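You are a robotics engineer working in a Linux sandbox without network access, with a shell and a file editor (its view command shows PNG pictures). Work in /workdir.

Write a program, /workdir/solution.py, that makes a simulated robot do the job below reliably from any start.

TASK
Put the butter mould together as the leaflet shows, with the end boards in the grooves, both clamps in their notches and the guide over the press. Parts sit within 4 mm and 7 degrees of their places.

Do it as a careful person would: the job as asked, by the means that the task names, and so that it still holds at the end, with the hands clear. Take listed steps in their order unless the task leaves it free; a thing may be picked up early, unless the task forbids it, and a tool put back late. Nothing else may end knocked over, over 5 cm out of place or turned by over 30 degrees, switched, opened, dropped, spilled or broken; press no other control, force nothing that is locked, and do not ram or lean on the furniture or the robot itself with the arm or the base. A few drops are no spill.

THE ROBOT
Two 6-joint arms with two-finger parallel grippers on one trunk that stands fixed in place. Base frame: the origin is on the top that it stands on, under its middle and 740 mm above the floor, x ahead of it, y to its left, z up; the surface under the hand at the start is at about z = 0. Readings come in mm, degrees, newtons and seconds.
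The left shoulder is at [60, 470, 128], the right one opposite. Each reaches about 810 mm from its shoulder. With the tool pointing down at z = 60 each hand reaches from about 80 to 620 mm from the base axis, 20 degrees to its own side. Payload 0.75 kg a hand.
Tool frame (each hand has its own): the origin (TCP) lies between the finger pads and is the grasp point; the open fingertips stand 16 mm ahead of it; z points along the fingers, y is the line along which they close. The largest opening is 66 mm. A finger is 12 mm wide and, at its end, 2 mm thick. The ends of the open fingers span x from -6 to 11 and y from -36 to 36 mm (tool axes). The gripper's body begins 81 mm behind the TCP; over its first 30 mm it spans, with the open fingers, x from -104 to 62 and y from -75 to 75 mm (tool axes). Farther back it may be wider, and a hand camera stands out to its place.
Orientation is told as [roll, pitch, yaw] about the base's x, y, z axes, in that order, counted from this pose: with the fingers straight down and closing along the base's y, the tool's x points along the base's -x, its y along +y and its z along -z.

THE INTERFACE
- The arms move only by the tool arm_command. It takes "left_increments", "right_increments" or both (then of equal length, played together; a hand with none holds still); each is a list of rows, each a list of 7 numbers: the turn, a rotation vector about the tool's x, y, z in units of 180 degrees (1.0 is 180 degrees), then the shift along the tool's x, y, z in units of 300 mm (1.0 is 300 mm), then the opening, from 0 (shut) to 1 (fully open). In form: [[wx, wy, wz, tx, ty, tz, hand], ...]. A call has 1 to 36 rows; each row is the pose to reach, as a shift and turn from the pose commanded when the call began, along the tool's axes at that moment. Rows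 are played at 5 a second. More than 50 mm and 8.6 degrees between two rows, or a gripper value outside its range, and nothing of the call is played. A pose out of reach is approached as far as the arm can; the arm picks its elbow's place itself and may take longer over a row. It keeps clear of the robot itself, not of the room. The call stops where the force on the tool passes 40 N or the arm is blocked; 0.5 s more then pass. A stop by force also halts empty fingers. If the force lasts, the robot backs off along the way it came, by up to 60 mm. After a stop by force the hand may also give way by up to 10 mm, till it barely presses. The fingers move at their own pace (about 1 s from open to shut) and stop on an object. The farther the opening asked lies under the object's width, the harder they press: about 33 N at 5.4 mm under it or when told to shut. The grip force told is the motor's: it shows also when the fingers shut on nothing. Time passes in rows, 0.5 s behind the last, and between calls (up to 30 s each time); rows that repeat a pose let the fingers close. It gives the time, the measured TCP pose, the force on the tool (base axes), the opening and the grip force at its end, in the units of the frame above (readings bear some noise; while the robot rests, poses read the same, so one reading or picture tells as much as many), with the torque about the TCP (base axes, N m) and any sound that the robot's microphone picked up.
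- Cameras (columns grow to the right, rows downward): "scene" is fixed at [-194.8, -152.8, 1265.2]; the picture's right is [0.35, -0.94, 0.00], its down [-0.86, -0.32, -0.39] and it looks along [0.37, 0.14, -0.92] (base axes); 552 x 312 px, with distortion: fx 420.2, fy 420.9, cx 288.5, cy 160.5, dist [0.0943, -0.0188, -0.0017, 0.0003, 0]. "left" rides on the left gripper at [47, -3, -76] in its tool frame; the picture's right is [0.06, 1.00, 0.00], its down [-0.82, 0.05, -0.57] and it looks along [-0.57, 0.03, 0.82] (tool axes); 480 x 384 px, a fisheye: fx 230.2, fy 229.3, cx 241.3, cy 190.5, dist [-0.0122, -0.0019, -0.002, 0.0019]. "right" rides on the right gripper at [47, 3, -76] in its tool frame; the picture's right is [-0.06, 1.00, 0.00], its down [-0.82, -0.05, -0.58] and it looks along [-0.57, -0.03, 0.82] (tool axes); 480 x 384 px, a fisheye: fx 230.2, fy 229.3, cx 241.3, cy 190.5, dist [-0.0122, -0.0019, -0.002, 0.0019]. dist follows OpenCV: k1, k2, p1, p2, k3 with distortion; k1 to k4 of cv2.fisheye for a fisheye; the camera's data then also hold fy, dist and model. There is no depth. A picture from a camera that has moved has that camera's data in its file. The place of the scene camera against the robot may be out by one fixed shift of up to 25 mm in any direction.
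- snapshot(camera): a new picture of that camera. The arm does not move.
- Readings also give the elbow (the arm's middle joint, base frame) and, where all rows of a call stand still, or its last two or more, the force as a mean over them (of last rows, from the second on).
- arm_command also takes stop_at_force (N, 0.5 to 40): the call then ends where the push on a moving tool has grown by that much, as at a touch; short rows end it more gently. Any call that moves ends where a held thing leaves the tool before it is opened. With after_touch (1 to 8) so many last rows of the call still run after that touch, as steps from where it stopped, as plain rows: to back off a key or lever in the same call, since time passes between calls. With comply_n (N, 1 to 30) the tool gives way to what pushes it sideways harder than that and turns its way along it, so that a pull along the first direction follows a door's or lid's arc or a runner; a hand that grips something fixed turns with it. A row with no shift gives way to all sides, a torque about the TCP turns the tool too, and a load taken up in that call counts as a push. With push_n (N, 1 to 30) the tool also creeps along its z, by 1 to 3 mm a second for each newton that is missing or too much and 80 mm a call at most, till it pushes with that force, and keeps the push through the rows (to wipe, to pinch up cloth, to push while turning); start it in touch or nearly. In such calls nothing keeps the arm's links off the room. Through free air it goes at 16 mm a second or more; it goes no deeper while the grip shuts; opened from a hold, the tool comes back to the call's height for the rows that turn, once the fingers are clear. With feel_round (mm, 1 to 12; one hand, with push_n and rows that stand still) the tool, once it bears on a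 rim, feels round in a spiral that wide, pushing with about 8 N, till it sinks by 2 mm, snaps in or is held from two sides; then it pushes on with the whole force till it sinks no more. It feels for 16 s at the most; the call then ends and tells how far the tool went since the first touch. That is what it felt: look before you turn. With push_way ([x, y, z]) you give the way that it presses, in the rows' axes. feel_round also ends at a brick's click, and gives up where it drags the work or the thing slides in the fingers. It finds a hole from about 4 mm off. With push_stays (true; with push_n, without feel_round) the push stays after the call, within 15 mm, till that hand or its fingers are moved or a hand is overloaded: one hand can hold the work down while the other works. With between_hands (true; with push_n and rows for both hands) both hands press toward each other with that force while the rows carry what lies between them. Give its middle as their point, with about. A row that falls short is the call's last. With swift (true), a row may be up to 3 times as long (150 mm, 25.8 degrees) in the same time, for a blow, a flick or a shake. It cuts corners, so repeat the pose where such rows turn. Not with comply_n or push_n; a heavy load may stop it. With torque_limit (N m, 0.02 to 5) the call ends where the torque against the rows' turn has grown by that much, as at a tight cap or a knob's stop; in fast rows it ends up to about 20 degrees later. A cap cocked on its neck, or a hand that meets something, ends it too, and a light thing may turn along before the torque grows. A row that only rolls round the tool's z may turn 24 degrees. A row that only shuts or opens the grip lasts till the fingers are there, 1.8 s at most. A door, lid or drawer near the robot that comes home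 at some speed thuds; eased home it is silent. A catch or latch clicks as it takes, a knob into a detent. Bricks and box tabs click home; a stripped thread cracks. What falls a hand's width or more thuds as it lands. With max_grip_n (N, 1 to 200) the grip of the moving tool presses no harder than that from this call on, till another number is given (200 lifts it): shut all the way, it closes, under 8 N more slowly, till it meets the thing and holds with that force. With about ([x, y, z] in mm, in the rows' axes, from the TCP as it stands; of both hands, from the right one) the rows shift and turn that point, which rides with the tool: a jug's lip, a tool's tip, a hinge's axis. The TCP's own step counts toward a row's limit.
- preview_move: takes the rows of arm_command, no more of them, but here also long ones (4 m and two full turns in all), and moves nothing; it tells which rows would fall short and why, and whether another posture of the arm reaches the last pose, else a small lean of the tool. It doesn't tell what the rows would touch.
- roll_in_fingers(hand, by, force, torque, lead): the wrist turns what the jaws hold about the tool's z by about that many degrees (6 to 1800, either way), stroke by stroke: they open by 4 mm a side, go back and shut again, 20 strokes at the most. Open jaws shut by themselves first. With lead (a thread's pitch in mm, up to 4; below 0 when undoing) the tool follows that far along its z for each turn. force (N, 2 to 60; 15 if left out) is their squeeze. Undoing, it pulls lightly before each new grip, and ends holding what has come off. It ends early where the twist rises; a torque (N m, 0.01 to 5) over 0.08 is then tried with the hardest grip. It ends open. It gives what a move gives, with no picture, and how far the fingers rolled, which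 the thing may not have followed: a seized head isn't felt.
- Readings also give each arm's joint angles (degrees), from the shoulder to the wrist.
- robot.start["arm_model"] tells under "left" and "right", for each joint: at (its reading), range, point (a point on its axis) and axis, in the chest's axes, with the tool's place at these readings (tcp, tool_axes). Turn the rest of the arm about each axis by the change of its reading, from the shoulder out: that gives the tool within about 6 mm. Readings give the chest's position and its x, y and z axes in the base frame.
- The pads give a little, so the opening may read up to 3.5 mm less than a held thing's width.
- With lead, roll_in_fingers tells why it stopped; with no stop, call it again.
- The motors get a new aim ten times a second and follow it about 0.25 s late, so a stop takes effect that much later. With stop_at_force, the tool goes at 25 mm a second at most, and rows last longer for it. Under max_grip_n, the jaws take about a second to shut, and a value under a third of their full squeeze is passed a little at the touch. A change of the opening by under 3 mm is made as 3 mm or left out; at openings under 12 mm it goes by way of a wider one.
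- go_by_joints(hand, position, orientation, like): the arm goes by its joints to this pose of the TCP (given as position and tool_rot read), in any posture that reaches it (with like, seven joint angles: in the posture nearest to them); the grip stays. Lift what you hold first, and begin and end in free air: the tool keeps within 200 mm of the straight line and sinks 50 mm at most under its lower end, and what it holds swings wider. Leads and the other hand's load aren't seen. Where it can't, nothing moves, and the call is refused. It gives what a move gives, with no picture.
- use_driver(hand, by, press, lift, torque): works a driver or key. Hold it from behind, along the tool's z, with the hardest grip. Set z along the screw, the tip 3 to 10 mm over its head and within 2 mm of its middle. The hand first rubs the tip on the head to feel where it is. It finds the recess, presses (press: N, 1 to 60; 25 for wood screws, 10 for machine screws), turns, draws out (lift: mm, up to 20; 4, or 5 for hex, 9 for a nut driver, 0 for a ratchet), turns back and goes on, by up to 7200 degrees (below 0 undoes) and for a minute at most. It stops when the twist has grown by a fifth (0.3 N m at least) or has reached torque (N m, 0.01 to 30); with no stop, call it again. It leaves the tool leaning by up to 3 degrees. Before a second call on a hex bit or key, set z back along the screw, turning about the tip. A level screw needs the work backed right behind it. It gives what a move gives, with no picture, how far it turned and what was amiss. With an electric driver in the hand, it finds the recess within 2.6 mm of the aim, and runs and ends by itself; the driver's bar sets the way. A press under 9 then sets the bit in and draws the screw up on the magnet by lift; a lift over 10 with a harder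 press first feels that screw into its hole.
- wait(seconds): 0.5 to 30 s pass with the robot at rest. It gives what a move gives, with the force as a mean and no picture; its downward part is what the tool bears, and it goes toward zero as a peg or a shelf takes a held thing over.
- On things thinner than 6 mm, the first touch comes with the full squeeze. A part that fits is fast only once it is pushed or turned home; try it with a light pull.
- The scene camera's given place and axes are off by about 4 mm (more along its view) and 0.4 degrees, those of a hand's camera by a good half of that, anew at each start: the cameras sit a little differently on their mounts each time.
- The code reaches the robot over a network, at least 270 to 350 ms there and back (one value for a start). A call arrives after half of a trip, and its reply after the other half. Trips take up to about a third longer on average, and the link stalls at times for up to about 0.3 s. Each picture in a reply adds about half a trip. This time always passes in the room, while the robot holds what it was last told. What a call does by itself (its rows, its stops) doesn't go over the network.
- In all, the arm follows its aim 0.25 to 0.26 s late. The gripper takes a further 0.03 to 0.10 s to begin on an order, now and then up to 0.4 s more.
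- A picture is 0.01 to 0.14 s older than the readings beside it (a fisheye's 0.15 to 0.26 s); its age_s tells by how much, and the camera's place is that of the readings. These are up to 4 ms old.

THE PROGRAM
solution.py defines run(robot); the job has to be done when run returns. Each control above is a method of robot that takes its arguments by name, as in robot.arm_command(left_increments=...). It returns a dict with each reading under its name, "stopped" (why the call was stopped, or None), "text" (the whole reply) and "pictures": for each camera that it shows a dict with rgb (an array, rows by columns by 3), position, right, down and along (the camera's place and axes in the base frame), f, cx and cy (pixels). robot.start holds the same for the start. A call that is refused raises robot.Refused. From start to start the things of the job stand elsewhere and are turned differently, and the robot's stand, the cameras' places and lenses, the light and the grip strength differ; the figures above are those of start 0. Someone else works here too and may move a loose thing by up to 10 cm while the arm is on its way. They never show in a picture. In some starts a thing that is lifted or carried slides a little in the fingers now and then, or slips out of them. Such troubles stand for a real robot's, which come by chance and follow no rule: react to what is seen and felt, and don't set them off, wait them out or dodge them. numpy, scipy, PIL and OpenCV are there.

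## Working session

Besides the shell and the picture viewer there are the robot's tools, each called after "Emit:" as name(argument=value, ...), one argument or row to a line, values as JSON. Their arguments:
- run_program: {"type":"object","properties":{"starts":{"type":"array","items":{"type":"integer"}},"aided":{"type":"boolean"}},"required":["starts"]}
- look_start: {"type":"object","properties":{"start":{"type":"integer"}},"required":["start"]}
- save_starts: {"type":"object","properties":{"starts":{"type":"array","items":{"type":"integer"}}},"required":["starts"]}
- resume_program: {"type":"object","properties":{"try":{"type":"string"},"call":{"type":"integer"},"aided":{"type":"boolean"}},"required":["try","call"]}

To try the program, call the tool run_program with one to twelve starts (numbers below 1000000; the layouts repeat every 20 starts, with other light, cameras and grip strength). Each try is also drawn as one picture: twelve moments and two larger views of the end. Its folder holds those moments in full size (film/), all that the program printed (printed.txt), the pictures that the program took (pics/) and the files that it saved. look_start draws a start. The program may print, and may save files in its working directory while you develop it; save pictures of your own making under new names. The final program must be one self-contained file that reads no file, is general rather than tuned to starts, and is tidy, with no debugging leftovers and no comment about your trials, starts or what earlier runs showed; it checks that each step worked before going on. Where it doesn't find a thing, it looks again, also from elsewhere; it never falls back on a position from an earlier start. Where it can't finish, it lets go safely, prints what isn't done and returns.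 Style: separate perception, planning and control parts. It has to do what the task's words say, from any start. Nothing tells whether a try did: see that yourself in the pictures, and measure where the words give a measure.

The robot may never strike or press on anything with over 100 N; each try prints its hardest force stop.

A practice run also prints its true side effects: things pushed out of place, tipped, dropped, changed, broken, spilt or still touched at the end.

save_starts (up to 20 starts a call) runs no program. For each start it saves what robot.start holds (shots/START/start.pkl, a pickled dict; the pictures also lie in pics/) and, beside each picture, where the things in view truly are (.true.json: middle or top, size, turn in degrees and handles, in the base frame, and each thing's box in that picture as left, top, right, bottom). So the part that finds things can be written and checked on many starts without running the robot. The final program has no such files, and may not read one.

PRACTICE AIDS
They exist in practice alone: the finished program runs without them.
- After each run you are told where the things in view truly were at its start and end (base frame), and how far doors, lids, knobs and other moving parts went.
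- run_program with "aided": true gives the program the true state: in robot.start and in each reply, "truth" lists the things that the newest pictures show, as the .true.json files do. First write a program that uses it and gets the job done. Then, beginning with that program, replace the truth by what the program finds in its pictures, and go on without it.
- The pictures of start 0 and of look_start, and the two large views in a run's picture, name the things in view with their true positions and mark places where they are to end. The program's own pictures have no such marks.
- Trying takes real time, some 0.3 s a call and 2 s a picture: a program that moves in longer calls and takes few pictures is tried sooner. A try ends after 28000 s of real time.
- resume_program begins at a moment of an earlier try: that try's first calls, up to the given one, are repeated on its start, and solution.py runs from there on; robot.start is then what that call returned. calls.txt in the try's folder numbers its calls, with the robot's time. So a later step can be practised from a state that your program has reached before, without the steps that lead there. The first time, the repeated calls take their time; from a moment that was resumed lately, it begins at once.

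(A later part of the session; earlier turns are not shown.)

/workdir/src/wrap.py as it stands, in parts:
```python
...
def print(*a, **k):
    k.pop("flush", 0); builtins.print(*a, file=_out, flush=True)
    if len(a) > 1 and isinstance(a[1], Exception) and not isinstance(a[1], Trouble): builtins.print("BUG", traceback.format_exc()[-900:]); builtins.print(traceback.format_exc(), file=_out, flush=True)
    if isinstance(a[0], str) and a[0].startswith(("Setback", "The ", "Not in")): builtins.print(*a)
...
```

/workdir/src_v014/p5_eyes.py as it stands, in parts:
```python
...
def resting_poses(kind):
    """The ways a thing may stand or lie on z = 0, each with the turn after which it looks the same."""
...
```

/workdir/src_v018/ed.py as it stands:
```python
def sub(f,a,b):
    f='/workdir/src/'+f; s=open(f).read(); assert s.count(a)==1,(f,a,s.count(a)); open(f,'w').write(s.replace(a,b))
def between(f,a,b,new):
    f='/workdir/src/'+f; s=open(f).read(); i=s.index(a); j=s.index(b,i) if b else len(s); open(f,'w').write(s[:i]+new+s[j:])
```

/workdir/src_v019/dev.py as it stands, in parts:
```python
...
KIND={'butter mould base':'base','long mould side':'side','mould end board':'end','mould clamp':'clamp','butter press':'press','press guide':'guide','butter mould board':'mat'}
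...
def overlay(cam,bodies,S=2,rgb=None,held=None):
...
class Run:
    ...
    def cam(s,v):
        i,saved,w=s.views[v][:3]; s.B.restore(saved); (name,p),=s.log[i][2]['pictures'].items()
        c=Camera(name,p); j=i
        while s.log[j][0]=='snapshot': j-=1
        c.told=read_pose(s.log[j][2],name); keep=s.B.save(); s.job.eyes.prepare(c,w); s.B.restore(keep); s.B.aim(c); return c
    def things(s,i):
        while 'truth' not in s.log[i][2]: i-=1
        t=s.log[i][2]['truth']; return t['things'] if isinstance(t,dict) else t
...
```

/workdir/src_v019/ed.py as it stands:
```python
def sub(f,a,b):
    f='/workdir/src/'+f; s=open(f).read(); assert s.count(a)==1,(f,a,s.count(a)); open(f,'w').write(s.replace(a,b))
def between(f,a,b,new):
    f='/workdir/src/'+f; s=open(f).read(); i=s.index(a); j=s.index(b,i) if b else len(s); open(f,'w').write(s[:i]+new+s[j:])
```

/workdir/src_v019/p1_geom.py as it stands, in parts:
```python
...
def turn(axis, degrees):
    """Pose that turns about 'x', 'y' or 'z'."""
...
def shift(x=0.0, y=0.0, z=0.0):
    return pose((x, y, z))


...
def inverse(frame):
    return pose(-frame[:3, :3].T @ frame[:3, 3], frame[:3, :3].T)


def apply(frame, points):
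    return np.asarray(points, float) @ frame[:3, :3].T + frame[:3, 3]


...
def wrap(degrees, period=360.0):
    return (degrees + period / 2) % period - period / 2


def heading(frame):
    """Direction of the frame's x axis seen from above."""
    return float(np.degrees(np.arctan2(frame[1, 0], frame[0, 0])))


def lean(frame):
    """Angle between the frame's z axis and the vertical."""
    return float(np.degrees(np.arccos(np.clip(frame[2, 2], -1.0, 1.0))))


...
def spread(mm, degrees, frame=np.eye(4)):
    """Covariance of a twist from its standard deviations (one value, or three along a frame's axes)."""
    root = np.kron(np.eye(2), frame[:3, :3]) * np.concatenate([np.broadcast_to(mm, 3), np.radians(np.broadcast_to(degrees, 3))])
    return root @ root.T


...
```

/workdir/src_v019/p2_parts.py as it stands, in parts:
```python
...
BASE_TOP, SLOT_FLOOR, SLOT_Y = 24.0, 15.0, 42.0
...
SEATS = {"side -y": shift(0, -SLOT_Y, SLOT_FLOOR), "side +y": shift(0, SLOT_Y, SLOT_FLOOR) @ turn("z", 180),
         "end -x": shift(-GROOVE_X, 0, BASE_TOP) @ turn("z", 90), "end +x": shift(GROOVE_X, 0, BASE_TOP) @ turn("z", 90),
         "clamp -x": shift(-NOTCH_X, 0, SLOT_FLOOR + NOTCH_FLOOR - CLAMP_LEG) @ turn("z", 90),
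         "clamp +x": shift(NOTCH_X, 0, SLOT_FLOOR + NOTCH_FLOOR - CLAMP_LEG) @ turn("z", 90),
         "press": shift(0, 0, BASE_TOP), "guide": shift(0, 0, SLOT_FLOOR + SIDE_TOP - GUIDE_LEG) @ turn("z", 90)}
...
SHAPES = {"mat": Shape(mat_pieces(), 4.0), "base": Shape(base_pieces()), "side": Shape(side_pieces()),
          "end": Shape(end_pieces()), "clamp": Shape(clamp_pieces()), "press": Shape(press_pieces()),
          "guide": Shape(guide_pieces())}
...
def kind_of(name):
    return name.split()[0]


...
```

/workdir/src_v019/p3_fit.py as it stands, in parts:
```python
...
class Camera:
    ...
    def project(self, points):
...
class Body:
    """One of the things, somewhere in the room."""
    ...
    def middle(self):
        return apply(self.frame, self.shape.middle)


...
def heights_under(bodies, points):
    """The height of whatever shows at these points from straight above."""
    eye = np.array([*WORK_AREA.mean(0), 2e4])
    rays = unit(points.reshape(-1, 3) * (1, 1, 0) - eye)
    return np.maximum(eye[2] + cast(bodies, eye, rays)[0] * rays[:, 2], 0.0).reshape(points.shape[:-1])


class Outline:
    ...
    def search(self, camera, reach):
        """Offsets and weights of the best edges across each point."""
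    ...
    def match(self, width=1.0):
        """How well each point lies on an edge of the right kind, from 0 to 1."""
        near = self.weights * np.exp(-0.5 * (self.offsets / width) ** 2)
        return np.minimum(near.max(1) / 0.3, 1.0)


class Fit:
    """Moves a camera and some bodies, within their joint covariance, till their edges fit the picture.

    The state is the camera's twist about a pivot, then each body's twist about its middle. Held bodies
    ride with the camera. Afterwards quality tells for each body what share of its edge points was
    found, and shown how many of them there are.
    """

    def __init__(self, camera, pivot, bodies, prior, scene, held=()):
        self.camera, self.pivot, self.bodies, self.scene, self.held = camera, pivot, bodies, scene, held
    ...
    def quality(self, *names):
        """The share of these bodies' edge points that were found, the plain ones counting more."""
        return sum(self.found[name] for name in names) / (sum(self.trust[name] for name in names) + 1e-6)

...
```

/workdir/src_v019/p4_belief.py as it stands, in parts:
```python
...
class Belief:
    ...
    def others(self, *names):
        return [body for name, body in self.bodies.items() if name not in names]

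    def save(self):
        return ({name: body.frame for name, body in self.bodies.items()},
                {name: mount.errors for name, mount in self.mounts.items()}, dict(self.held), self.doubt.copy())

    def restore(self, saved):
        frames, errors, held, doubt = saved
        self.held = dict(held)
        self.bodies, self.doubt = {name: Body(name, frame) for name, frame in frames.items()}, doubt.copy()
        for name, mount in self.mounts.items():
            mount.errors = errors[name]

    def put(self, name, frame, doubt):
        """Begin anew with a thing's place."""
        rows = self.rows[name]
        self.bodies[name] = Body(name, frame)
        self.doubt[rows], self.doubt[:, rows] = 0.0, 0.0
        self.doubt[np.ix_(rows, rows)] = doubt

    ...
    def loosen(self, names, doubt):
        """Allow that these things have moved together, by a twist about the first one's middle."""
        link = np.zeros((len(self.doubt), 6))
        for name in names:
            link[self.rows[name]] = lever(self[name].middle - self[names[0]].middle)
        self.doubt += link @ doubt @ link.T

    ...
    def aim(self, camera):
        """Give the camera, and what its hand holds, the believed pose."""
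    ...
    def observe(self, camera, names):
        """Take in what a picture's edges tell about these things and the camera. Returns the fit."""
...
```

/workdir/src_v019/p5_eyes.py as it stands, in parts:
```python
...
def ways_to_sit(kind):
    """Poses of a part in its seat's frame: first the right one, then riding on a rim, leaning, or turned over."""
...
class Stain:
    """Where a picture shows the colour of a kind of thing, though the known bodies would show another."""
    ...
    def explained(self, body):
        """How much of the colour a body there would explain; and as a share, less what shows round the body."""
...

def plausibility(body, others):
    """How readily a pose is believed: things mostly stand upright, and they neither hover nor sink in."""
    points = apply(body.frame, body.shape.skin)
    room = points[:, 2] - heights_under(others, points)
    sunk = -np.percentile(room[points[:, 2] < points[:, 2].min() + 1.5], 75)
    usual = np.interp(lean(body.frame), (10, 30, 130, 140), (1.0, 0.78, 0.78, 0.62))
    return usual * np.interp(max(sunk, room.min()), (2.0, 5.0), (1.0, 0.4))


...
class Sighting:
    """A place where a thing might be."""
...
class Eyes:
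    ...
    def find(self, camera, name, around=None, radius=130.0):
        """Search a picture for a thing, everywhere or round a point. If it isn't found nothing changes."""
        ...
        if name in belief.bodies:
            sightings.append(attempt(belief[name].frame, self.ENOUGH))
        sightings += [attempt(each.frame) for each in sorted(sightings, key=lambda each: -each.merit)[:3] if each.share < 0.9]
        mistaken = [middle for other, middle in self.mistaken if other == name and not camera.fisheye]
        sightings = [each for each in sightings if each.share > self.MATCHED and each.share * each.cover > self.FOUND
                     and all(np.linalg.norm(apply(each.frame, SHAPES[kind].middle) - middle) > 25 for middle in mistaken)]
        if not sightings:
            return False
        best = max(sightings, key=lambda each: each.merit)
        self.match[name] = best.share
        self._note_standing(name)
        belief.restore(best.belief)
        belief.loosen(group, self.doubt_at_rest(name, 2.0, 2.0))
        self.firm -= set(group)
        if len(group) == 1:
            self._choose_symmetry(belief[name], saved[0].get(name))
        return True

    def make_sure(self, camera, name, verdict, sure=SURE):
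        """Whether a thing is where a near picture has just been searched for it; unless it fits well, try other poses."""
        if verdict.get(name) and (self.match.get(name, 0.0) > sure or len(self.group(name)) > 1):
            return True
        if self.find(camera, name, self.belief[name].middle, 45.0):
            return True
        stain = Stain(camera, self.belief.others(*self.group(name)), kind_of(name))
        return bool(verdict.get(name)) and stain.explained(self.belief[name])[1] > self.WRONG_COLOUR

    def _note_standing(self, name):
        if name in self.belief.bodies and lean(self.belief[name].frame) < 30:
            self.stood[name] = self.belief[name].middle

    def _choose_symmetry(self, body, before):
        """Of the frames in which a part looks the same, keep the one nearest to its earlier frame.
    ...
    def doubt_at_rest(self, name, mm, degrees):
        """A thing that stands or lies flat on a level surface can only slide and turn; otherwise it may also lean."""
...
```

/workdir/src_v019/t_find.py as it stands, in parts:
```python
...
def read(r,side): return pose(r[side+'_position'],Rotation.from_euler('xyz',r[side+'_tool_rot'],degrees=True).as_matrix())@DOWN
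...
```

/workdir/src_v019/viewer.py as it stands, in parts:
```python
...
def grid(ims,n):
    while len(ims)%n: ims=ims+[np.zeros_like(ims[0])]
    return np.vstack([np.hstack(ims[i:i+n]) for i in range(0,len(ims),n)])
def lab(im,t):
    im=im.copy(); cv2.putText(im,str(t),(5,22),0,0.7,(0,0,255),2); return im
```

```bash
cd /workdir && grep -n "==\|Setback\|examined" runs/020_start119/trace.txt | sed -n '18,34p' | cut -c1-150; n=$(grep -n "DROP end 1 at" runs/020_start119/trace.txt | cut -d: -f1); sed -n "$((n+28)),$((n+52))p" runs/020_start119/trace.txt | cut -c1-200
```

```text
94:== find side 2 left #77 True 5s q0.87 [-56.1 185.4  29.9] lean 73 [-0.1  0.1  0.6] 73.5/73
98:side 1: examined q0.92 margin 11
99:== fit_part ['side']
103:== take ['side 2']
110:== hand_over ['side 2']
150:side 2: examined q0.80 margin 9
151:== fit_part ['end']
154:== take ['end 1']
161:== DROP end 1 at row 8
162:Setback: the right arm was stopped: DROP end 1
167:== find end 1 scene #137 True 5s q0.81 [-129.6 -128.5   32.6] lean 60 [ 1.3  0.8 -3.8] 59.5/47
168:== confirm ['end 1']
171:== find end 1 right #139 True 3s q0.96 [-131.5 -130.2   37. ] lean 45 [-0.5 -0.8  0.4] 45.4/47
174:side 1: examined q0.90 margin 10
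175:side 2: examined q0.75 margin -0
179:side 2: examined q0.72 margin 1
183:side 2: examined q0.78 margin 3
  #151 v40 t428 r 0.5s d[ 0.1 -0.2 -0.1]   |end 2 <0.94> [-0.3 -0.2  0.2] 0.6/0
    #152 r n7 at[ 232.5 -237.5   64.4] miss[ 2.  -0.7  0.4][-0.2  0.2  0. ] F[1.  0.5 3.7] w49.7
    #153 opening 0 -> 8.9 f33.0 at[ 232.1 -237.6   63.4]
    #154 r n6 at[ 230.5 -239.2   95. ] miss[-1.6 -1.6 -0.4][ 0.3 -0.1  0.3] F[-0.9  0.  -6.6] w8.8
  #155 v41 t436 r 0.5s d[-0.4 -0.1  0.3]   |end 2 <0.86> [-0.4 -0.6  0.8] 0.2/0 hold [-7.   0.2 52. ] [-0.5 -6.  -0.2]
    #156 r n23 at[255.2 -65.  176.5] miss[-1.   2.3 -1.5][-0.5  0.4  0.1] F[0.6 1.5 3.2] w8.8
  #157 v42 t443 r 1.1s d[0.2 0.4 0. ]   |base <0.80> [-0.8  0.2 -0.1] 0.2/0 |end 2 <0.81> [-1.1  0.1  1.1] 0.6/1 hold [-7.   0.1 52. ] [-0.4 -5.9 -0.1]
    #158 r n4 at[256.3 -67.6 163.1] miss[ 0.6 -0.1  0.2][-0.1 -0.2 -0.2] F[ 4.9 12.2  2. ] w8.8
  #159 v43 t447 r 2.0s d[ 0.2 -0.  -0.1]   |base <0.77> [-0.7  0.3 -0.2] 0.2/0 |end 2 <0.82> [-0.9  0.4  0.7] 0.4/0 hold [-7.   0.1 51.9] [-0.3 -6.  -0. ]
    #160 r n1 at[256.9 -67.1 162.6] miss[1.  0.1 2.2][ 0.3 -0.4 -0.2] F[3.4 9.3 2.5] w8.8
    #161 r n1 at[255.9 -67.7 162.4] miss[ 0.  -0.4  2.1][0.2 0.  0.3] F[4.  8.6 1.2] w8.8
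  #162 v44 t452 r 1.2s d[-0.2  0.1 -0.3]   |base <0.80> [-1.1  0.2 -0.1] 0.1/0 |end 2 <0.83> [-0.9  0.5  0.7] 0.1/0 hold [-7.   0.1 51.9] [-0.3 -6.   0. ]
    #163 r n1 at[255.6 -68.2 161.8] miss[-0.2 -0.8  1.4][0.1 0.2 0.2] F[ 2.1  4.1 -0.4] w8.8
    #164 r n1 at[255.2 -68.  161.9] miss[-0.6 -0.6  1.7][ 0.1  0.1 -0.2] F[0.6 2.4 0. ] w8.8
  #165 v45 t457 r 1.2s d[0.1 0.1 0.2]   |base <0.81> [-1.4  0.2 -0.1] 0.1/0 |end 2 <0.84> [-1.3  0.1  0.7] 0.1/0 hold [-7.   0.1 51.9] [-0.2 -6.   0.1]
    #166 r n1 at[255.4 -66.9 162.4] miss[-0.3  0.4  2. ][ 0.3 -0.2 -0. ] F[2.4 6.7 3.3] w8.8
    #167 r n1 at[255.4 -67.5 161.4] miss[-0.3 -0.2  1. ][ 0.1 -0.1  0.1] F[1.5 4.6 0.7] w8.8
   -- line_up (65.0,)  None off [-0.2 -0.  74.5] ends [-0.2 -0.1 74.4] [-0.2  0.1 74.6]
    #168 r n2T at[255.4 -67.4 161.3] miss[-0.3 -0.1  3.9][ 0.2 -0.1  0.2] F[-0.3 -0.2  1.3] w8.8
    #169 r n3T at[256.1 -66.6 152.1] miss[ 0.4  0.8 -3.2][-0.3  0.1 -0.1] F[-2.  -2.8  4.9] w8.8
    #170 r n4T at[259.  -66.8 146.2] miss[3.3 0.6 0.1][ 0.1 -0.3 -0.5] F[2.7 3.2 8.6] w8.8
   -- sink (60.0,)  True off [ 3.6  0.1 59.3] ends [ 3.6  0.4 59.1] [ 3.6 -0.2 59.5]
  #171 v46 t468 r 1.7s d[-0.2 -0.1  0.2] SIDE2  |base <0.71> [-0.9  0.4 -0.2] 0.1/0 |end 2 <0.81> [-1.5  0.9  1.1] 9.2/11 hold [-8.4  0.  51.6] [ -0.1 -15.5   0.2]
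   -- pass_gate (65.0,) [0. 0.] False off [-4.6 -0.1 59.1] ends [-4.1  0.4 65.4] [-5.1 -0.6 52.8]
    #172 r n7 at[258.6 -68.1 164.2] miss[-0.2 -1.3 -6.3][-0.8  0.3  0. ] F[ 0.9  1.4 -5.2] w8.8
```

```bash
cd /workdir && grep -h -B3 "left the tool" runs/010_start21/printed.txt runs/010_start35/printed.txt | cut -c1-160 | grep -v TEXT; python3 - <<'EOF'
import pickle,glob,re,numpy as np,os
for d in ['014_start72','017_start69','019_start109','020_start112']:
    if not os.path.exists(f'runs/{d}/log.pkl'): print(d,'no log'); continue
    log,_=pickle.load(open(f'runs/{d}/log.pkl','rb'))
    for i,(k,kw,r) in enumerate(log):
        if 'left the tool' in (r.get('stopped') or ''):
            side='left' if 'left hand' in r['stopped'] else 'right'; j=i
            while log[j][0]=='snapshot' or log[j][1].get(side+'_increments',[[0]*7])[-1][6]==0: j-=1
            g=log[j+1][2] if log[j+1][0]!='snapshot' else log[j+2][2]
            print(d,i,side,'width',g[side+'_grip_width'],'force',g[side+'_gripper_force'],'since grip %.0fs'%(r['time']-g['time']),'from',g[side+'_position'],'at',r[side+'_position'],r['stopped'][:18],len(kw[side+'_increments']))
import collections
ph=collections.Counter(); tot=collections.Counter()
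for f in sorted(glob.glob('runs/01[4-9]*/trace.txt')+glob.glob('runs/02*/trace.txt')):
    last=None;n=0;t0=0
    for l in open(f):
        m=re.search(r' t(\d+) .*\|(\w+ ?\d?) <[^|]*hold \[(.*?)\] \[(.*?)\]',l)
        if re.search(r'opening [1-9]',l): last=None;n=0
        if m:
            t,name=int(m[1]),m[2]; p=[float(x) for x in m[3].split()]; r=[float(x) for x in m[4].split()]; n+=1; tot[n]+=1
            if last and last[1]==name:
                if p[2]-last[2][2]>3.0: ph[n]+=1
            last=(t,name,p,r)
print([(n,ph[n],tot[n]) for n in range(1,12)])
EOF
cat src/t_exam.py
```

```text
    #275 l n28 at[374.3 116.6 122.2] miss[-0.2  2.3  1.5][-0.6  0.3  0.3] F[ 1.7 -1.8  3.1] w13.3
  #276 v68 t615 l 0.2s d[ 1.  -1.2 -0.7]   |side 2 <-1:0.86 3:0.87> [-0.5  2.  -0.2] 2.5/3 hold [-4.2 -0.1 67.5] [   1.3   11.3 -179.5]
Setback: the left arm was stopped: stopped in row 7 (left hand): the held thing left the tool; the commanded pose is now the measured one
--
  #338 v104 t764 r 1.4s d[-0.   0.   0.3] BASE SIDE1 SIDE2 END1 END2 CLAMP1  |base <-70:0.44 -70:0.45 -76:0.45> [-0.1  2.4  0.6] 1.8/1 |clamp 2 <1:0.75 -2:0.75>
== find_again ['base']
Setback: the right arm was stopped: stopped in row 19 (right hand): the held thing left the tool; the commanded pose is now the measured one
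014_start72 258 left width 26.8 force 24.1 since grip 7s from [427.1, 127.0, 98.7] at [413.4, 110.9, 224.4] stopped in row 10  27
017_start69 81 left width 13.5 force 19.9 since grip 3s from [293.4, 214.0, 67.6] at [293.4, 216.3, 99.7] stopped in row 8 ( 8
019_start109 18 left width 17.9 force 33.3 since grip 6s from [177.7, 42.7, 42.3] at [206.7, 43.4, 63.8] stopped in row 7 ( 8
020_start112 95 left width 4.9 force 19.8 since grip 9s from [193.7, 105.3, 37.8] at [293.7, -22.0, 221.1] stopped in row 24  25
[(1, 0, 668), (2, 19, 558), (3, 2, 558), (4, 0, 425), (5, 0, 393), (6, 0, 321), (7, 0, 310), (8, 0, 277), (9, 1, 146), (10, 0, 42), (11, 0, 23)]
exec(open('src/dev.py').read())
R=Run(sys.argv[1])
for v in map(int,sys.argv[2:]):
    c=R.cam(v); R.E.seated=dict(R.views[v][3][2]); t0=time.time()
    for seat,n in R.E.seated.items():
        r=R.E.examine(c,seat); print(v,seat,R.E.last[n],'margin %.0f'%(r[0][0]-r[0][1:].max()) if r else None)
    print('%.1fs'%(time.time()-t0))
```

```bash
cd /workdir && cat src/t_find.py | head -5; n=$(grep -n "DROP end 1 at" runs/020_start118/trace.txt | cut -d: -f1); sed -n "$n,$((n+60))p" runs/020_start118/trace.txt | grep -v "^    #" | cut -c1-150 | head -28; grep " v[0-9]* " runs/020_start122/trace.txt | sed -n '8,16p' | cut -c1-120; cat > /tmp/t.py <<'EOF'
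exec(open('/workdir/src/dev.py').read())
ims=[]
for run,v in (('020_start122',9),('020_start118',None),('018_start74',12),('018_start73',None)):
    r=Run(run)
    if v is None:
        v=[k for k,x in enumerate(r.views) if x[3][3]=='base'][-2]
    c=r.cam(v); print(run,v); ims.append(lab(overlay(c,r.B.others(),2)[0:620,80:880][::-1,::-1],run+' %d'%v))
cv2.imwrite('/workdir/view/a.png',cv2.resize(grid(ims,2),None,fx=.75,fy=.75,interpolation=cv2.INTER_AREA))
EOF
OMP_NUM_THREADS=1 python3 /tmp/t.py
```

```text
exec(open('src/dev.py').read())
def read(r,side): return pose(r[side+'_position'],Rotation.from_euler('xyz',r[side+'_tool_rot'],degrees=True).as_matrix())@DOWN
def report(B,T):
    out=''; M=B['mat'].frame@inverse(T['mat'])
    for k in NAMES[1:]:
== DROP end 1 at row 25
Setback: the right arm was stopped: DROP end 1
== find end 1 scene #136 True 6s q0.86 [-72.2 -15.1 116.4] lean 101 [-12.4   7.5  64.4] 101.3/90
== confirm ['end 1']
  #138 v37 t398 l 1.0s d[-0.1  0.3 -0.2] END1  |end 1 <0.44> [-12.4   7.6  64.5] 101.4/90
== find end 1 left #138 True 4s q0.64 [-61.7 -35.9  39.2] lean 92 [ -3.5 -12.7 -12.9] 91.9/90
  #140 v38 t405 l 1.3s d[-0.5  0.   0.1] SIDE2  |base <0.59> [ 0.5 -0.5 -0.2] 0.2/0
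side 1: examined q0.93 margin 4
side 2: examined q0.87 margin -46
  #142 v39 t411 l 2.5s d[0.9 0.1 0.4] END1  |base <0.66> [ 0.7 -0.2 -0.2] 0.2/0
side 2: examined q0.90 margin -33
  #144 v40 t419 l 3.4s d[-0.3  0.6 -0.6] END1 SIDE2  |base <0.61> [ 0.6 -0.3 -0.2] 0.2/0
side 2: examined q0.82 margin -33
== put_right ['side -y']
== straighten ['side 2']
Setback: the part in the seat side -y didn't sit right
  #155 v41 t453 l 2.5s d[ 0.1 -0.   0.3] END1 BASE SIDE1 SIDE2  |base <0.42> [ 0.5 -0.7 -0.2] 0.2/0
== find_again ['base']
== find base left #155 False 9s 
== find base scene #157 True 6s q0.74 [-69.4 -18.4  56.6] lean 6 [-4.8 -0.2 32.8] 5.5/0
== confirm ['base']
  #159 v42 t481 l 2.1s d[ 0.5  0.1 -0.2] BASE SIDE1 SIDE2  |base <0.41> [-4.8 -0.2 32.8] 5.5/0
== find base left #159 False 7s 
  #161 v43 t494 l 0.9s d[-0.1  0.2 -0.4] SIDE1 BASE SIDE2 
== find base left #161 False 8s 
  #164 v44 t512 r 0.3s d[-0.3 -0.   0.1] BASE 
== find base right #164 True 3s q0.68 [-39.8 -52.3  57.2] lean 1 [ 21.8 -36.7  33.3] 0.6/0
== confirm ['base']
  #34 v7 t118 l 0.5s d[-0.   0.2  0. ]   |side 1 <0.81> [ 0.8  0.9 -0.8] 0.5/0 hold [ 1.4  0.1 58.3] [   0.1    0.7 -180
  #44 v8 t148 l 0.5s d[-1.3 -0.5 -0. ]  
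  #47 v9 t160 r 0.4s d[ 5.7 -0.4  2.1]  
  #49 v10 t168 r 0.4s d[-1.6  0.8  0.4]  
  #52 v11 t180 l 0.5s d[-0.2 -1.3  1.1]  
  #54 v12 t184 l 0.4s d[-0.2  0.3 -1.1]  
  #57 v13 t195 r 0.3s d[ 0.7 -0.9  0.2]  
  #59 v14 t203 r 0.4s d[-1.   0.3 -0.4]  
  #64 v15 t221 l 0.4s d[0.1 0.5 0.4]  
020_start122 9
020_start118 85
018_start74 12
018_start73 52
```

View /workdir/view/a.png

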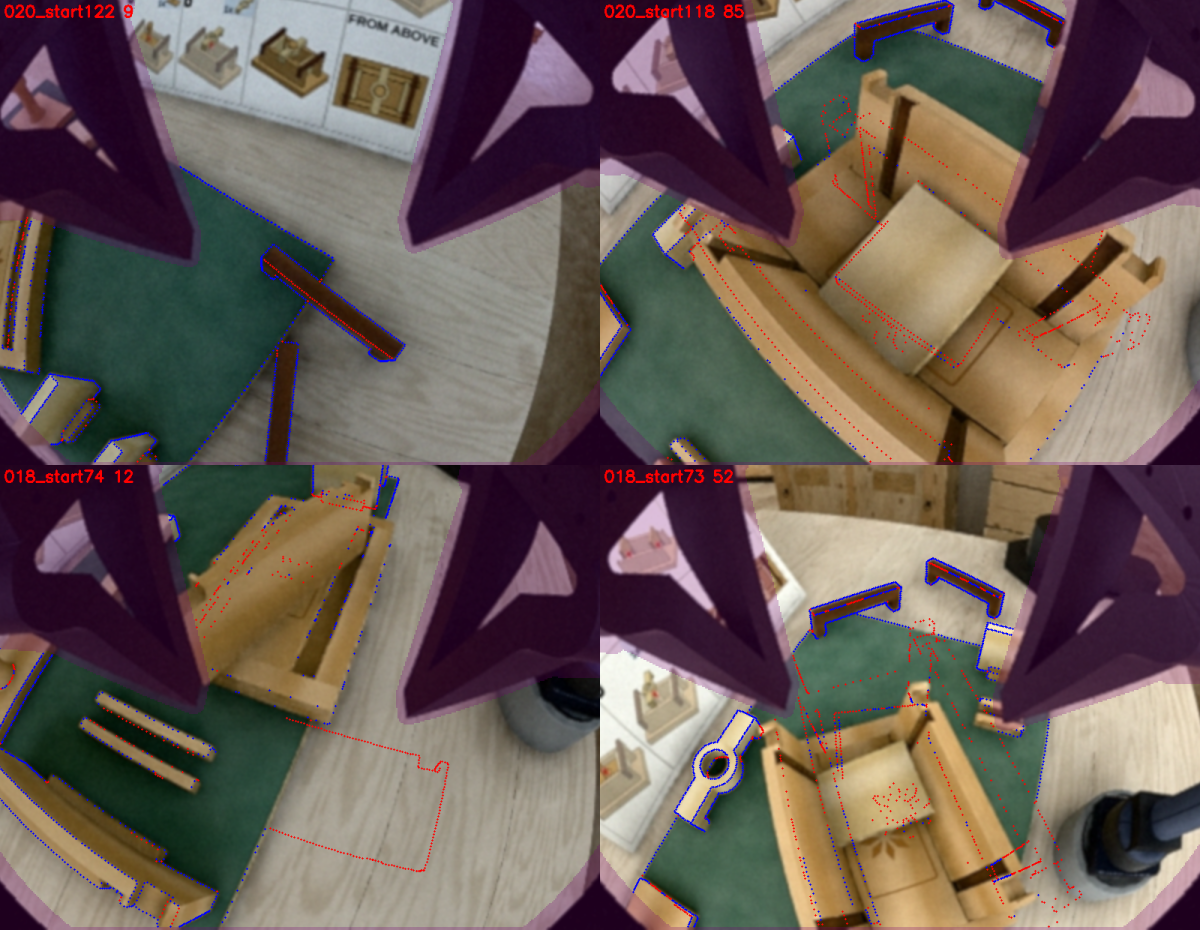

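```bash
cd /workdir && cat > src/t_on.py <<'EOF'
# RUN:name:view[,view...]  - run find in these views with the mould where it was believed at a reference view
exec(open('/workdir/src/dev.py').read())
def truth(r,i,name,B):
    ts=[t for t in r.things(i) if KIND.get(t['name'])==kind_of(name)]; t0=r.things(0); mat=[t for t in t0 if KIND.get(t['name'])=='mat'][0]
    G=shift(*mat['centre'][:2])@turn('z',wrap(mat['yaw']+90,180))@inverse(shift(*B['mat'].frame[:2,3])@turn('z',heading(B['mat'].frame)))
    p=apply(G@B[name].frame,(0,0,B[name].shape.high[2]/2)); t=min(ts,key=lambda t:np.linalg.norm(t['centre']-p))
    return f"{p-t['centre']} lean {lean(B[name].frame):.0f}/{t['tilt']}"
for arg in sys.argv[1:]:
    run,name,vs=arg.split(':'); r=Run(run)
    for v in map(int,vs.split(',')):
        c=r.cam(v); r.E.seated=dict(r.views[v][3][2]); r.B.bodies.pop(name,None); t=time.time()
        px=c.project(r.B['base'].middle[None])[0]
        ok=r.E.find(c,name)
        print(run,name,v,'base at',px.round(),ok,(f"q{r.E.match[name]:.2f} "+truth(r,r.views[v][0],name,r.B)) if ok else '','%.0fs'%(time.time()-t),flush=True)
EOF
export OMP_NUM_THREADS=1; grep -n "DROP side\|== find\|confirm" runs/018_start74/trace.txt | head -8 | cut -c1-130; python3 src/t_on.py "018_start74:side 1:9,10,11,12,13,14,15,16" & python3 src/t_on.py "020_start122:side 1:8,13,14,15" "020_start118:end 1:37,38,39,40"; wait
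```

```text
3:== find base scene #4 True 2s q0.91 [-140.1   40.1   14. ] lean 2 [ 5.   6.1 -7.8] 2.2/2
4:== find clamp 1 scene #4 False 1s 
5:== find clamp 2 scene #4 False 1s 
6:== find press scene #4 True 3s q0.94 [116.5 189.5  60.2] lean 2 [ 6.5  4.5 -1.5] 2.1/0
7:== find guide scene #4 True 5s q0.84 [54.5 19.7 24.9] lean 0 [ 1.5 -0.3 -0. ] 0.2/0
8:== find_again ['clamp 1']
9:== find clamp 1 scene #5 False 1s 
12:== find clamp 1 right #7 True 2s q0.98 [ 127.6 -283.5   23.2] lean 5 [ 1.6  0.5 -1.8] 4.8/5
020_start122 side 1 8 base at [249.  87.] False  3s
018_start74 side 1 9 base at [393. 165.] True q0.89 [-0.03 -0.17 -0.09] lean 0/0 5s
020_start122 side 1 13 base at [360.  46.] False  4s
018_start74 side 1 10 base at [400. 179.] True q0.88 [-0.   -0.51 -0.18] lean 1/0 5s
020_start122 side 1 14 base at [223. 108.] False  4s
020_start122 side 1 15 base at [247.  83.] False  3s
020_start118 end 1 37 base at [243.  78.] True q0.81 [ -4.22 -15.18   3.31] lean 76/90 3s
020_start118 end 1 38 base at [241.  74.] True q0.65 [ 2.81 -6.11 -8.31] lean 94/90 4s
020_start118 end 1 39 base at [167.  -1.] False  3s
020_start118 end 1 40 base at [326. 135.] True q0.64 [  4.26 -11.57 -12.44] lean 91/90 3sTraceback (most recent call last):
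  File "/workdir/src/t_on.py", line 13, in <module>
    ok=r.E.find(c,name)
  File "/workdir/src/p5_eyes.py", line 235, in find
    belief.aim(camera)
    ~~~~~~~~~~^^^^^^^^
  File "/workdir/src/p4_belief.py", line 129, in aim
    rows, axes = self.rows[name], np.kron(np.eye(2), (camera.frame @ grip @ inverse(self[name].frame))[:3, :3])
                                                                                    ~~~~^^^^^^
  File "/workdir/src/p4_belief.py", line 68, in __getitem__
    return self.bodies[name]
           ~~~~~~~~~~~^^^^^^
KeyError: 'side 1'
```

```bash
cd /workdir && python3 - <<'EOF'
exec(open('src/ed.py').read())
sub('p5_eyes.py','''def plausibility(body, others):''','''def places_on_mould(kind, free_seats):
    """Frames, in the base's frame, from which to look for a part that has fallen into a free seat or onto the base."""
    places = [SEATS[seat] @ way for seat in free_seats if kind_of(seat) == kind for way in ways_to_sit(kind)]
    lying = resting_poses(kind)[1:3 if kind == "side" else 2]
    if kind == "side":
        spots = [(x, y, BASE_TOP, yaw) for yaw in range(0, 360, 20) for x, y in ((0, 0), (0, -25), (0, 25))]
    else:
        spots = [(x, 0, BASE_TOP + up, yaw) for yaw in (90, 270) for x in range(-60, 61, 20) for up in (0, 20, 40)]
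    return places + [shift(*spot[:3]) @ turn("z", spot[3]) @ rest for spot in spots for rest in lying]


def plausibility(body, others):''')
sub('p5_eyes.py','''    def make_sure(self, camera''','''    def find_on_mould(self, camera, name):
        """Wood hardly shows on wood: search a near picture of the mould for a fallen part by its edges alone."""
        belief = self.belief
        belief.aim(camera)
        saved = belief.save()

        def attempt(frame):
            belief.put(name, frame, spread(6.0, 7.0))
            fit = belief.observe(camera, [name])
            sighting = Sighting(fit.merit, fit.quality(name), 1.0, belief[name].frame, belief.save())
            belief.restore(saved)
            belief.aim(camera)
            return sighting

        places = places_on_mould(kind_of(name), [seat for seat in SEATS if seat not in self.seated])
        sightings = [attempt(belief["base"].frame @ place) for place in places]
        for count in (10, 5, 3, 1):
            sightings = [attempt(each.frame) for each in sorted(sightings, key=lambda each: -each.merit)[:count]]
            if count == 3: self.dbg = sorted([(round(e.merit), round(e.share, 2)) for e in sightings])
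        self._adopt(name, sightings[0], saved)
        return True

    def _adopt(self, name, sighting, before):
        """Believe a sighting from now on."""
        belief, group = self.belief, self.group(name)
        self.match[name] = sighting.share
        self._note_standing(name)
        belief.restore(sighting.belief)
        belief.loosen(group, self.doubt_at_rest(name, 2.0, 2.0))
        self.firm -= set(group)
        if len(group) == 1:
            self._choose_symmetry(belief[name], before[0].get(name))

    def make_sure(self, camera''')
between('p5_eyes.py','        best = max(sightings, key=lambda each: each.merit)\n        self.match[name]','    def find_on_mould','''        self._adopt(name, max(sightings, key=lambda each: each.merit), saved)
        return True

''')
s=open('src/t_on.py').read().replace('ok=r.E.find(c,name)','ok=r.E.find_on_mould(c,name); print(r.E.dbg,end=" ")')
open('src/t_on2.py','w').write(s)
EOF
export OMP_NUM_THREADS=1; grep -n "DROP\|== find \|confirm" runs/018_start73/trace.txt | sed -n '8,18p' | cut -c1-130; grep " v[0-9]* " runs/018_start73/trace.txt | sed -n '36,46p' | cut -c1-100;  python3 src/t_on2.py "018_start74:side 1:12,13,14,15,16" > /tmp/a.txt & python3 src/t_on2.py "020_start122:side 1:8,14,15" "020_start118:end 1:37,38,40"; wait; cat /tmp/a.txt
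```

```text
48:== find side 1 scene #41 True 4s q0.85 [-10.1 140.2  26.4] lean 89 [ 1.4  1.8 -1.7] 89.1/83
57:== find side 1 left #48 False 1s 
61:== find side 1 left #50 False 1s 
152:== DROP end 1 at row 27
153:Setback: the right arm was stopped: DROP end 1
158:== find end 1 scene #131 True 5s q0.97 [-25.8 -51.  101.4] lean 71 [-12.2  -9.5  52.2] 71.4/90
162:== find base left #133 False 1s 
164:== find base scene #135 True 8s q0.67 [-36.1 -14.5  23.8] lean 0 [0.5 0.7 0.1] 0.2/0
167:== find base left #137 False 2s 
170:== find base left #139 False 2s 
174:== find base right #142 False 1s 
  #137 v35 t399 l 2.7s d[0.3 0.1 0. ] BASE SIDE1 SIDE2 END1  |base <0.35> [0.5 0.7 0.1] 0.2/0
  #139 v36 t407 l 0.4s d[-0.   0.   0.3] END1 
  #142 v37 t419 r 0.6s d[ 0.7  0.4 -0.4]  
  #144 v38 t424 r 0.7s d[-0.2 -0.1 -0.1] END1 
  #147 v39 t435 l 1.6s d[ 5.1 -5.5 -0.4] SIDE2 
  #149 v40 t442 l 2.3s d[-1.6  7.  -0.4] SIDE2 BASE END1 
  #151 v41 t451 l 1.5s d[-0.2 -0.4 -0.3] SIDE2 BASE END1 
  #153 v42 t457 l 1.7s d[-0.2  0.2  0.4] SIDE2 BASE SIDE1 END1 
  #157 v43 t475 l 2.1s d[ 0.2  0.3 -0. ] BASE SIDE1 SIDE2 END1  |base <0.30> [ 2.1  2.1 -0.4] 0.6/0
  #161 v44 t499 l 2.7s d[ 0.4 -0.2 -0.3] BASE SIDE1 SIDE2 END1  |base <0.19> [-11.7  -6.6  66.2] 0.3
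  #163 v45 t506 l 0.4s d[-0.8  0.5  0.8] SIDE2 END1 
[(-2, np.float64(0.72)), (0, np.float64(0.0)), (0, np.float64(0.0))] 020_start122 side 1 8 base at [249.  87.] True q0.00 [ 23.08 -39.82 -43.12] lean 93/1 30s
[(5, np.float64(0.84)), (5, np.float64(0.84)), (5, np.float64(0.84))] 020_start122 side 1 14 base at [223. 108.] True q0.84 [-0.44  1.15  0.36] lean 2/1 36s
[(-3, np.float64(0.73)), (2, np.float64(0.85)), (5, np.float64(0.87))] 020_start122 side 1 15 base at [247.  83.] True q0.94 [ 54.28 -72.07 -10.52] lean 37/1 22s
[(3, np.float64(0.94)), (3, np.float64(0.97)), (3, np.float64(0.97))] 020_start118 end 1 37 base at [243.  78.] True q0.97 [-1.08  2.79  4.19] lean 93/90 3s
[(3, np.float64(0.99)), (5, np.float64(0.99)), (5, np.float64(0.99))] 020_start118 end 1 38 base at [241.  74.] True q0.99 [-0.53  2.06  3.22] lean 94/90 5s
[(-2, np.float64(0.54)), (0, np.float64(0.83)), (1, np.float64(0.83))] 020_start118 end 1 40 base at [326. 135.] True q0.90 [  5.77  -0.45 -11.95] lean 80/90 4s
[(-5, np.float64(0.6)), (-4, np.float64(0.64)), (-2, np.float64(0.72))] 018_start74 side 1 12 base at [244. 233.] True q0.67 [ 39.71 -34.83 -45.07] lean 94/0 21s
[(0, np.float64(0.76)), (0, np.float64(0.82)), (4, np.float64(0.92))] 018_start74 side 1 13 base at [246.  71.] True q0.90 [ 18.13 -34.07 -49.62] lean 118/0 22s
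[(0, np.float64(0.0)), (0, np.float64(0.0)), (0, np.float64(0.0))] 018_start74 side 1 14 base at [455.  90.] True q0.00 [-30.52 -33.98  -8.31] lean 0/0 19s
[(0, np.float64(0.0)), (0, np.float64(0.0)), (0, np.float64(0.0))] 018_start74 side 1 15 base at [365. 202.] True q0.00 [ 44.04 -34.11  -8.62] lean 17/0 7s
[(0, np.float64(1.0)), (0, np.float64(1.0)), (2, np.float64(0.8))] 018_start74 side 1 16 base at [ 31. 112.] True q0.75 [ 11.58 -39.8  -29.42] lean 76/0 20s
```

```bash
cd /workdir && python3 - <<'EOF'
exec(open('src/ed.py').read())
between('p5_eyes.py','    def find_on_mould','    def _adopt','''    def find_on_mould(self, camera, name):
        """Wood hardly shows on wood: search a near picture of the mould for a fallen part by its edges alone."""
        belief, mould = self.belief, self.group("base")
        belief.aim(camera)
        saved = belief.save()
        bare = agreement(camera, [belief[part] for part in mould], belief.others(name))

        def attempt(frame):
            belief.put(name, frame, spread(6.0, 7.0))
            share = belief.observe(camera, [name]).quality(name)
            merit = agreement(camera, [belief[part] for part in (name, *mould)], belief.others()) - bare
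            sighting = Sighting(merit, share, 1.0, belief[name].frame, belief.save())
            belief.restore(saved)
            belief.aim(camera)
            return sighting

        places = places_on_mould(kind_of(name), [seat for seat in SEATS if seat not in self.seated])
        sightings = [attempt(belief["base"].frame @ place) for place in places]
        for count in (10, 5, 3):
            sightings = [attempt(each.frame) for each in sorted(sightings, key=lambda each: -each.merit)[:count]]
        self.dbg = sorted([(round(e.merit), round(float(e.share), 2)) for e in sightings])
        self._adopt(name, max(sightings, key=lambda each: each.merit), saved)
        return True

''')
sub('p3_fit.py','''class Fit:
''','''def agreement(camera, bodies, scene):
    """How much better than by chance the bodies' edges lie on those of the picture (a log likelihood)."""
    total = 0.0
    for outline in (Outline(camera, body, scene, 2000) for body in bodies):
        if outline.count:
            outline.search(camera, 3.0)
            total += outline.worth @ np.log(outline.match() * (1 - outline.stray) / Outline.CLUTTER + outline.stray)
    return total


class Fit:
''')
EOF
export OMP_NUM_THREADS=1; python3 src/t_on2.py "018_start74:side 1:12,13" "020_start122:side 2:3,4" > /tmp/a.txt & python3 src/t_on2.py "020_start122:side 1:8,14,15" "020_start118:end 1:37,38,40" "020_start113:end 1:36,37"; wait; cat /tmp/a.txt; python3 - <<'EOF'
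exec(open('/workdir/src/dev.py').read())
r=Run('018_start74'); print([(t['centre'],t['yaw'],t['tilt']) for t in r.things(r.views[13][0]) if 'side' in t['name'] or 'base' in t['name']])
EOF
```

```text
[(12, 0.45), (27, 0.81), (35, 0.59)] 020_start122 side 1 8 base at [249.  87.] True q0.59 [ 4.82 -7.52  1.33] lean 10/1 44s
[(52, 0.84), (52, 0.84), (52, 0.84)] 020_start122 side 1 14 base at [223. 108.] True q0.84 [-0.44  1.1   0.44] lean 1/1 44s
[(14, 0.71), (23, 0.73), (24, 0.63)] 020_start122 side 1 15 base at [247.  83.] True q0.63 [ 28.19 -26.95 -28.08] lean 87/1 47s
[(27, 0.96), (28, 0.96), (29, 0.93)] 020_start118 end 1 37 base at [243.  78.] True q0.93 [-2.24 12.22 28.28] lean 69/90 17s
[(28, 0.98), (32, 0.99), (32, 0.99)] 020_start118 end 1 38 base at [241.  74.] True q0.99 [-2.    2.36  3.15] lean 86/90 15s
[(16, 0.71), (17, 0.81), (20, 0.71)] 020_start118 end 1 40 base at [326. 135.] True q0.71 [-5.12 -4.24 10.78] lean 98/90 10s
[(4, 0.91), (7, 0.84), (7, 0.84)] 020_start113 end 1 36 base at [243.  87.] True q0.84 [ 35.45 221.16  16.49] lean 93/12 12s
[(-6, 0.48), (-6, 0.58), (-2, 0.56)] 020_start113 end 1 37 base at [257. 173.] True q0.56 [88.77 95.15 11.74] lean 109/12 12s
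[(57, 0.55), (58, 0.61), (59, 0.65)] 018_start74 side 1 12 base at [244. 233.] True q0.65 [ 28.97 -42.89 -32.49] lean 84/0 42s
[(26, 0.82), (27, 0.82), (36, 0.74)] 018_start74 side 1 13 base at [246.  71.] True q0.74 [  6.85 -16.49 -30.93] lean 102/0 37s
[(-26, 0.18), (-17, 0.24), (-15, 0.62)] 020_start122 side 2 3 base at [339. 151.] True q0.62 [ -55.93 -150.7   -20.67] lean 85/0 29s
[(3, 0.67), (6, 0.34), (8, 0.35)] 020_start122 side 2 4 base at [265.  88.] True q0.35 [ -13.39 -191.76   19.34] lean 29/0 44s
[([242.0, -25.0, 23.0], 90.0, 0), ([230.0, 9.0, 72.0], -110.0, 0), ([286.0, 219.0, 48.0], 0.0, 0)]
```

```bash
cd /workdir && export OMP_NUM_THREADS=1; cat > /tmp/t.py <<'EOF'
exec(open('/workdir/src/dev.py').read())
r=Run('020_start122')
for v in range(8,17):
    c=r.cam(v); B=r.B; B.bodies.pop('side 1',None); st=Stain(c,B.others(),'side'); out=[]
    for seat in ('side -y','side +y'):
        sv=B.save(); B.put('side 1',B['base'].frame@SEATS[seat],spread(1.,1.)); f=B.observe(c,['side 1'])
        out.append((round(float(f.quality('side 1')),2),f.shown['side 1'],round(f.merit),np.round(st.explained(B['side 1']),2))); B.restore(sv); B.aim(c)
    print(v,out)
EOF
python3 /tmp/t.py > /tmp/a.txt & python3 src/t_on.py "018_start74:side 1:12,13,14,15,16,17,18,19,20"; wait; cat /tmp/a.txt
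```

```text
018_start74 side 1 12 base at [244. 233.] False  6s
018_start74 side 1 13 base at [246.  71.] False  2s
018_start74 side 1 14 base at [455.  90.] False  2s
018_start74 side 1 15 base at [365. 202.] False  1s
018_start74 side 1 16 base at [ 31. 112.] False  0s
018_start74 side 1 17 base at [128. 216.] False  1s
018_start74 side 1 18 base at [368.   7.] False  2s
018_start74 side 1 19 base at [509. -18.] False  1s
018_start74 side 1 20 base at [249.  92.] True q0.67 [ 21.65  61.42 -11.06] lean 6/0 3s
8 [(0.11, 326, -60, array([-368.02,   -0.7 ])), (0.62, 272, -5, array([84.98,  0.25]))]
9 [(0.55, 100, -4, array([-73.46,  -0.37])), (0.43, 22, -1, array([61.89,  0.18]))]
10 [(0.37, 219, -15, array([-66.96,  -0.23])), (0.91, 190, 5, array([-21.07,  -0.09]))]
11 [(0.12, 272, -43, array([-421.08,   -0.85])), (0.69, 93, 0, array([-12.26,  -0.04]))]
12 [(0.08, 210, -42, array([-167.99,   -0.47])), (0.82, 51, 1, array([-4.47, -0.01]))]
13 [(0.53, 183, -14, array([-147.94,   -0.24])), (0.71, 310, -4, array([-14.57,  -0.02]))]
14 [(0.5, 199, -15, array([-86.76,  -0.27])), (0.84, 263, 5, array([17.67,  0.02]))]
15 [(0.12, 326, -57, array([-365.59,   -0.72])), (0.66, 272, -2, array([82.91,  0.25]))]
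16 [(0.64, 86, -2, array([-84.42,  -0.4 ])), (0.43, 31, -2, array([56.5 ,  0.15]))]
```

```bash
cd /workdir && python3 - <<'EOF'
exec(open('src/ed.py').read())
between('p5_eyes.py','def places_on_mould','def plausibility','''def places_on_mould(bodies, base, kind, free_seats):
    """Frames from which to look for a part that has fallen into a free seat, or onto the base or the mould."""
    places = [base @ SEATS[seat] @ way for seat in free_seats if kind_of(seat) == kind for way in ways_to_sit(kind)]
    for rest, yaw, aside in itertools.product(resting_poses(kind)[:2], range(0, 180, 15), range(-48, 49, 16)):
        frame = base @ turn("z", yaw) @ shift(y=aside) @ rest
        points = apply(frame, SHAPES[kind].skin)
        places.append(shift(z=np.percentile(heights_under(bodies, points) - points[:, 2], 99)) @ frame)
    return places


''')
between('p5_eyes.py','    def find_on_mould','    def _adopt','''    def find_on_mould(self, camera, name):
        """Wood hardly shows on wood: search a near picture of the mould for a fallen part by its edges."""
        belief, kind, mould = self.belief, kind_of(name), self.group("base")
        belief.aim(camera)
        saved, others = belief.save(), belief.others(name)
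        stain, bare = Stain(camera, others, kind), agreement(camera, [belief[part] for part in mould], others)

        def attempt(frame):
            belief.put(name, frame, spread((4.0, 4.0, 2.0), (3.0, 3.0, 5.0)))
            share = belief.observe(camera, [name]).quality(name)
            merit = agreement(camera, [belief[part] for part in (name, *mould)], belief.others()) - bare
            sighting = Sighting(merit, share, stain.explained(belief[name])[1], belief[name].frame, belief.save())
            belief.restore(saved)
            belief.aim(camera)
            return sighting

        frames = places_on_mould(others, belief["base"].frame, kind, set(SEATS) - set(self.seated))
        sightings = [attempt(frame) for frame in frames if stain.explained(Body(name, frame))[1] > -0.35]
        for count in (8, 4, 2):
            best = sorted(sightings, key=lambda each: -each.merit * (each.cover > -0.15))[:count]
            sightings += [attempt(each.frame @ turn("z", angle)) for each in best for angle in (0, 180)]
        sightings = [each for each in sightings if each.share > self.MATCHED and each.cover > -0.15]
        self.dbg = len(frames), len(sightings), sorted([(round(e.merit), round(float(e.share), 2), round(float(e.cover), 2)) for e in sightings])[-2:]
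        if not sightings: return False
        self._adopt(name, max(sightings, key=lambda each: each.merit), saved)
        return True

''')
EOF
export OMP_NUM_THREADS=1; python3 src/t_on2.py "018_start74:side 1:12,13,20" "020_start122:side 2:3,4" "020_start113:side 2:3" > /tmp/a.txt & python3 src/t_on2.py "020_start122:side 1:8,14,15" "020_start118:end 1:37,38" "020_start113:end 1:36,37" "020_start113:press:36"; wait; cat /tmp/a.txt
```

```text
(180, 21, [(37, 0.61, 0.29), (38, 0.61, 0.29)]) 020_start122 side 1 8 base at [249.  87.] True q0.61 [ 4.97 -5.84  4.65] lean 8/1 42s
(180, 37, [(52, 0.84, 0.02), (52, 0.84, 0.02)]) 020_start122 side 1 14 base at [223. 108.] True q0.84 [-0.61  0.19  1.75] lean 1/1 26s
(180, 22, [(41, 0.6, 0.29), (42, 0.61, 0.28)]) 020_start122 side 1 15 base at [247.  83.] True q0.61 [ 5.23 -0.53 11.12] lean 8/1 29s
(178, 21, [(26, 0.57, -0.13), (26, 0.57, -0.13)]) 020_start118 end 1 37 base at [243.  78.] True q0.56 [-22.    -6.35  57.43] lean 82/90 23s
(178, 9, [(22, 0.64, 0.2), (23, 0.68, 0.21)]) 020_start118 end 1 38 base at [241.  74.] True q0.68 [ 5.01 10.97 47.25] lean 99/90 24s
(178, 0, []) 020_start113 end 1 36 base at [243.  87.] False  3s
(178, 0, []) 020_start113 end 1 37 base at [257. 173.] False  3s
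(170, 1, [(-29, 0.56, -0.15)]) 020_start113 press 36 base at [243.  87.] True q0.56 [-170.75 -206.78   83.68] lean 3/0 22s
(180, 14, [(69, 0.78, 0.36), (71, 0.77, 0.35)]) 018_start74 side 1 12 base at [244. 233.] True q0.77 [ 0.68 -1.17 -1.34] lean 0/0 29s
(180, 15, [(33, 0.81, 0.33), (34, 0.81, 0.33)]) 018_start74 side 1 13 base at [246.  71.] True q0.81 [-8.69 -0.09  0.38] lean 16/0 26s
(180, 21, [(33, 0.64, 0.15), (33, 0.65, 0.15)]) 018_start74 side 1 20 base at [249.  92.] True q0.65 [ -6.8  -21.41   2.89] lean 2/0 19s
(180, 0, []) 020_start122 side 2 3 base at [339. 151.] False  22s
(180, 0, []) 020_start122 side 2 4 base at [265.  88.] False  23s
(180, 0, []) 020_start113 side 2 3 base at [326. 189.] False  37s
```

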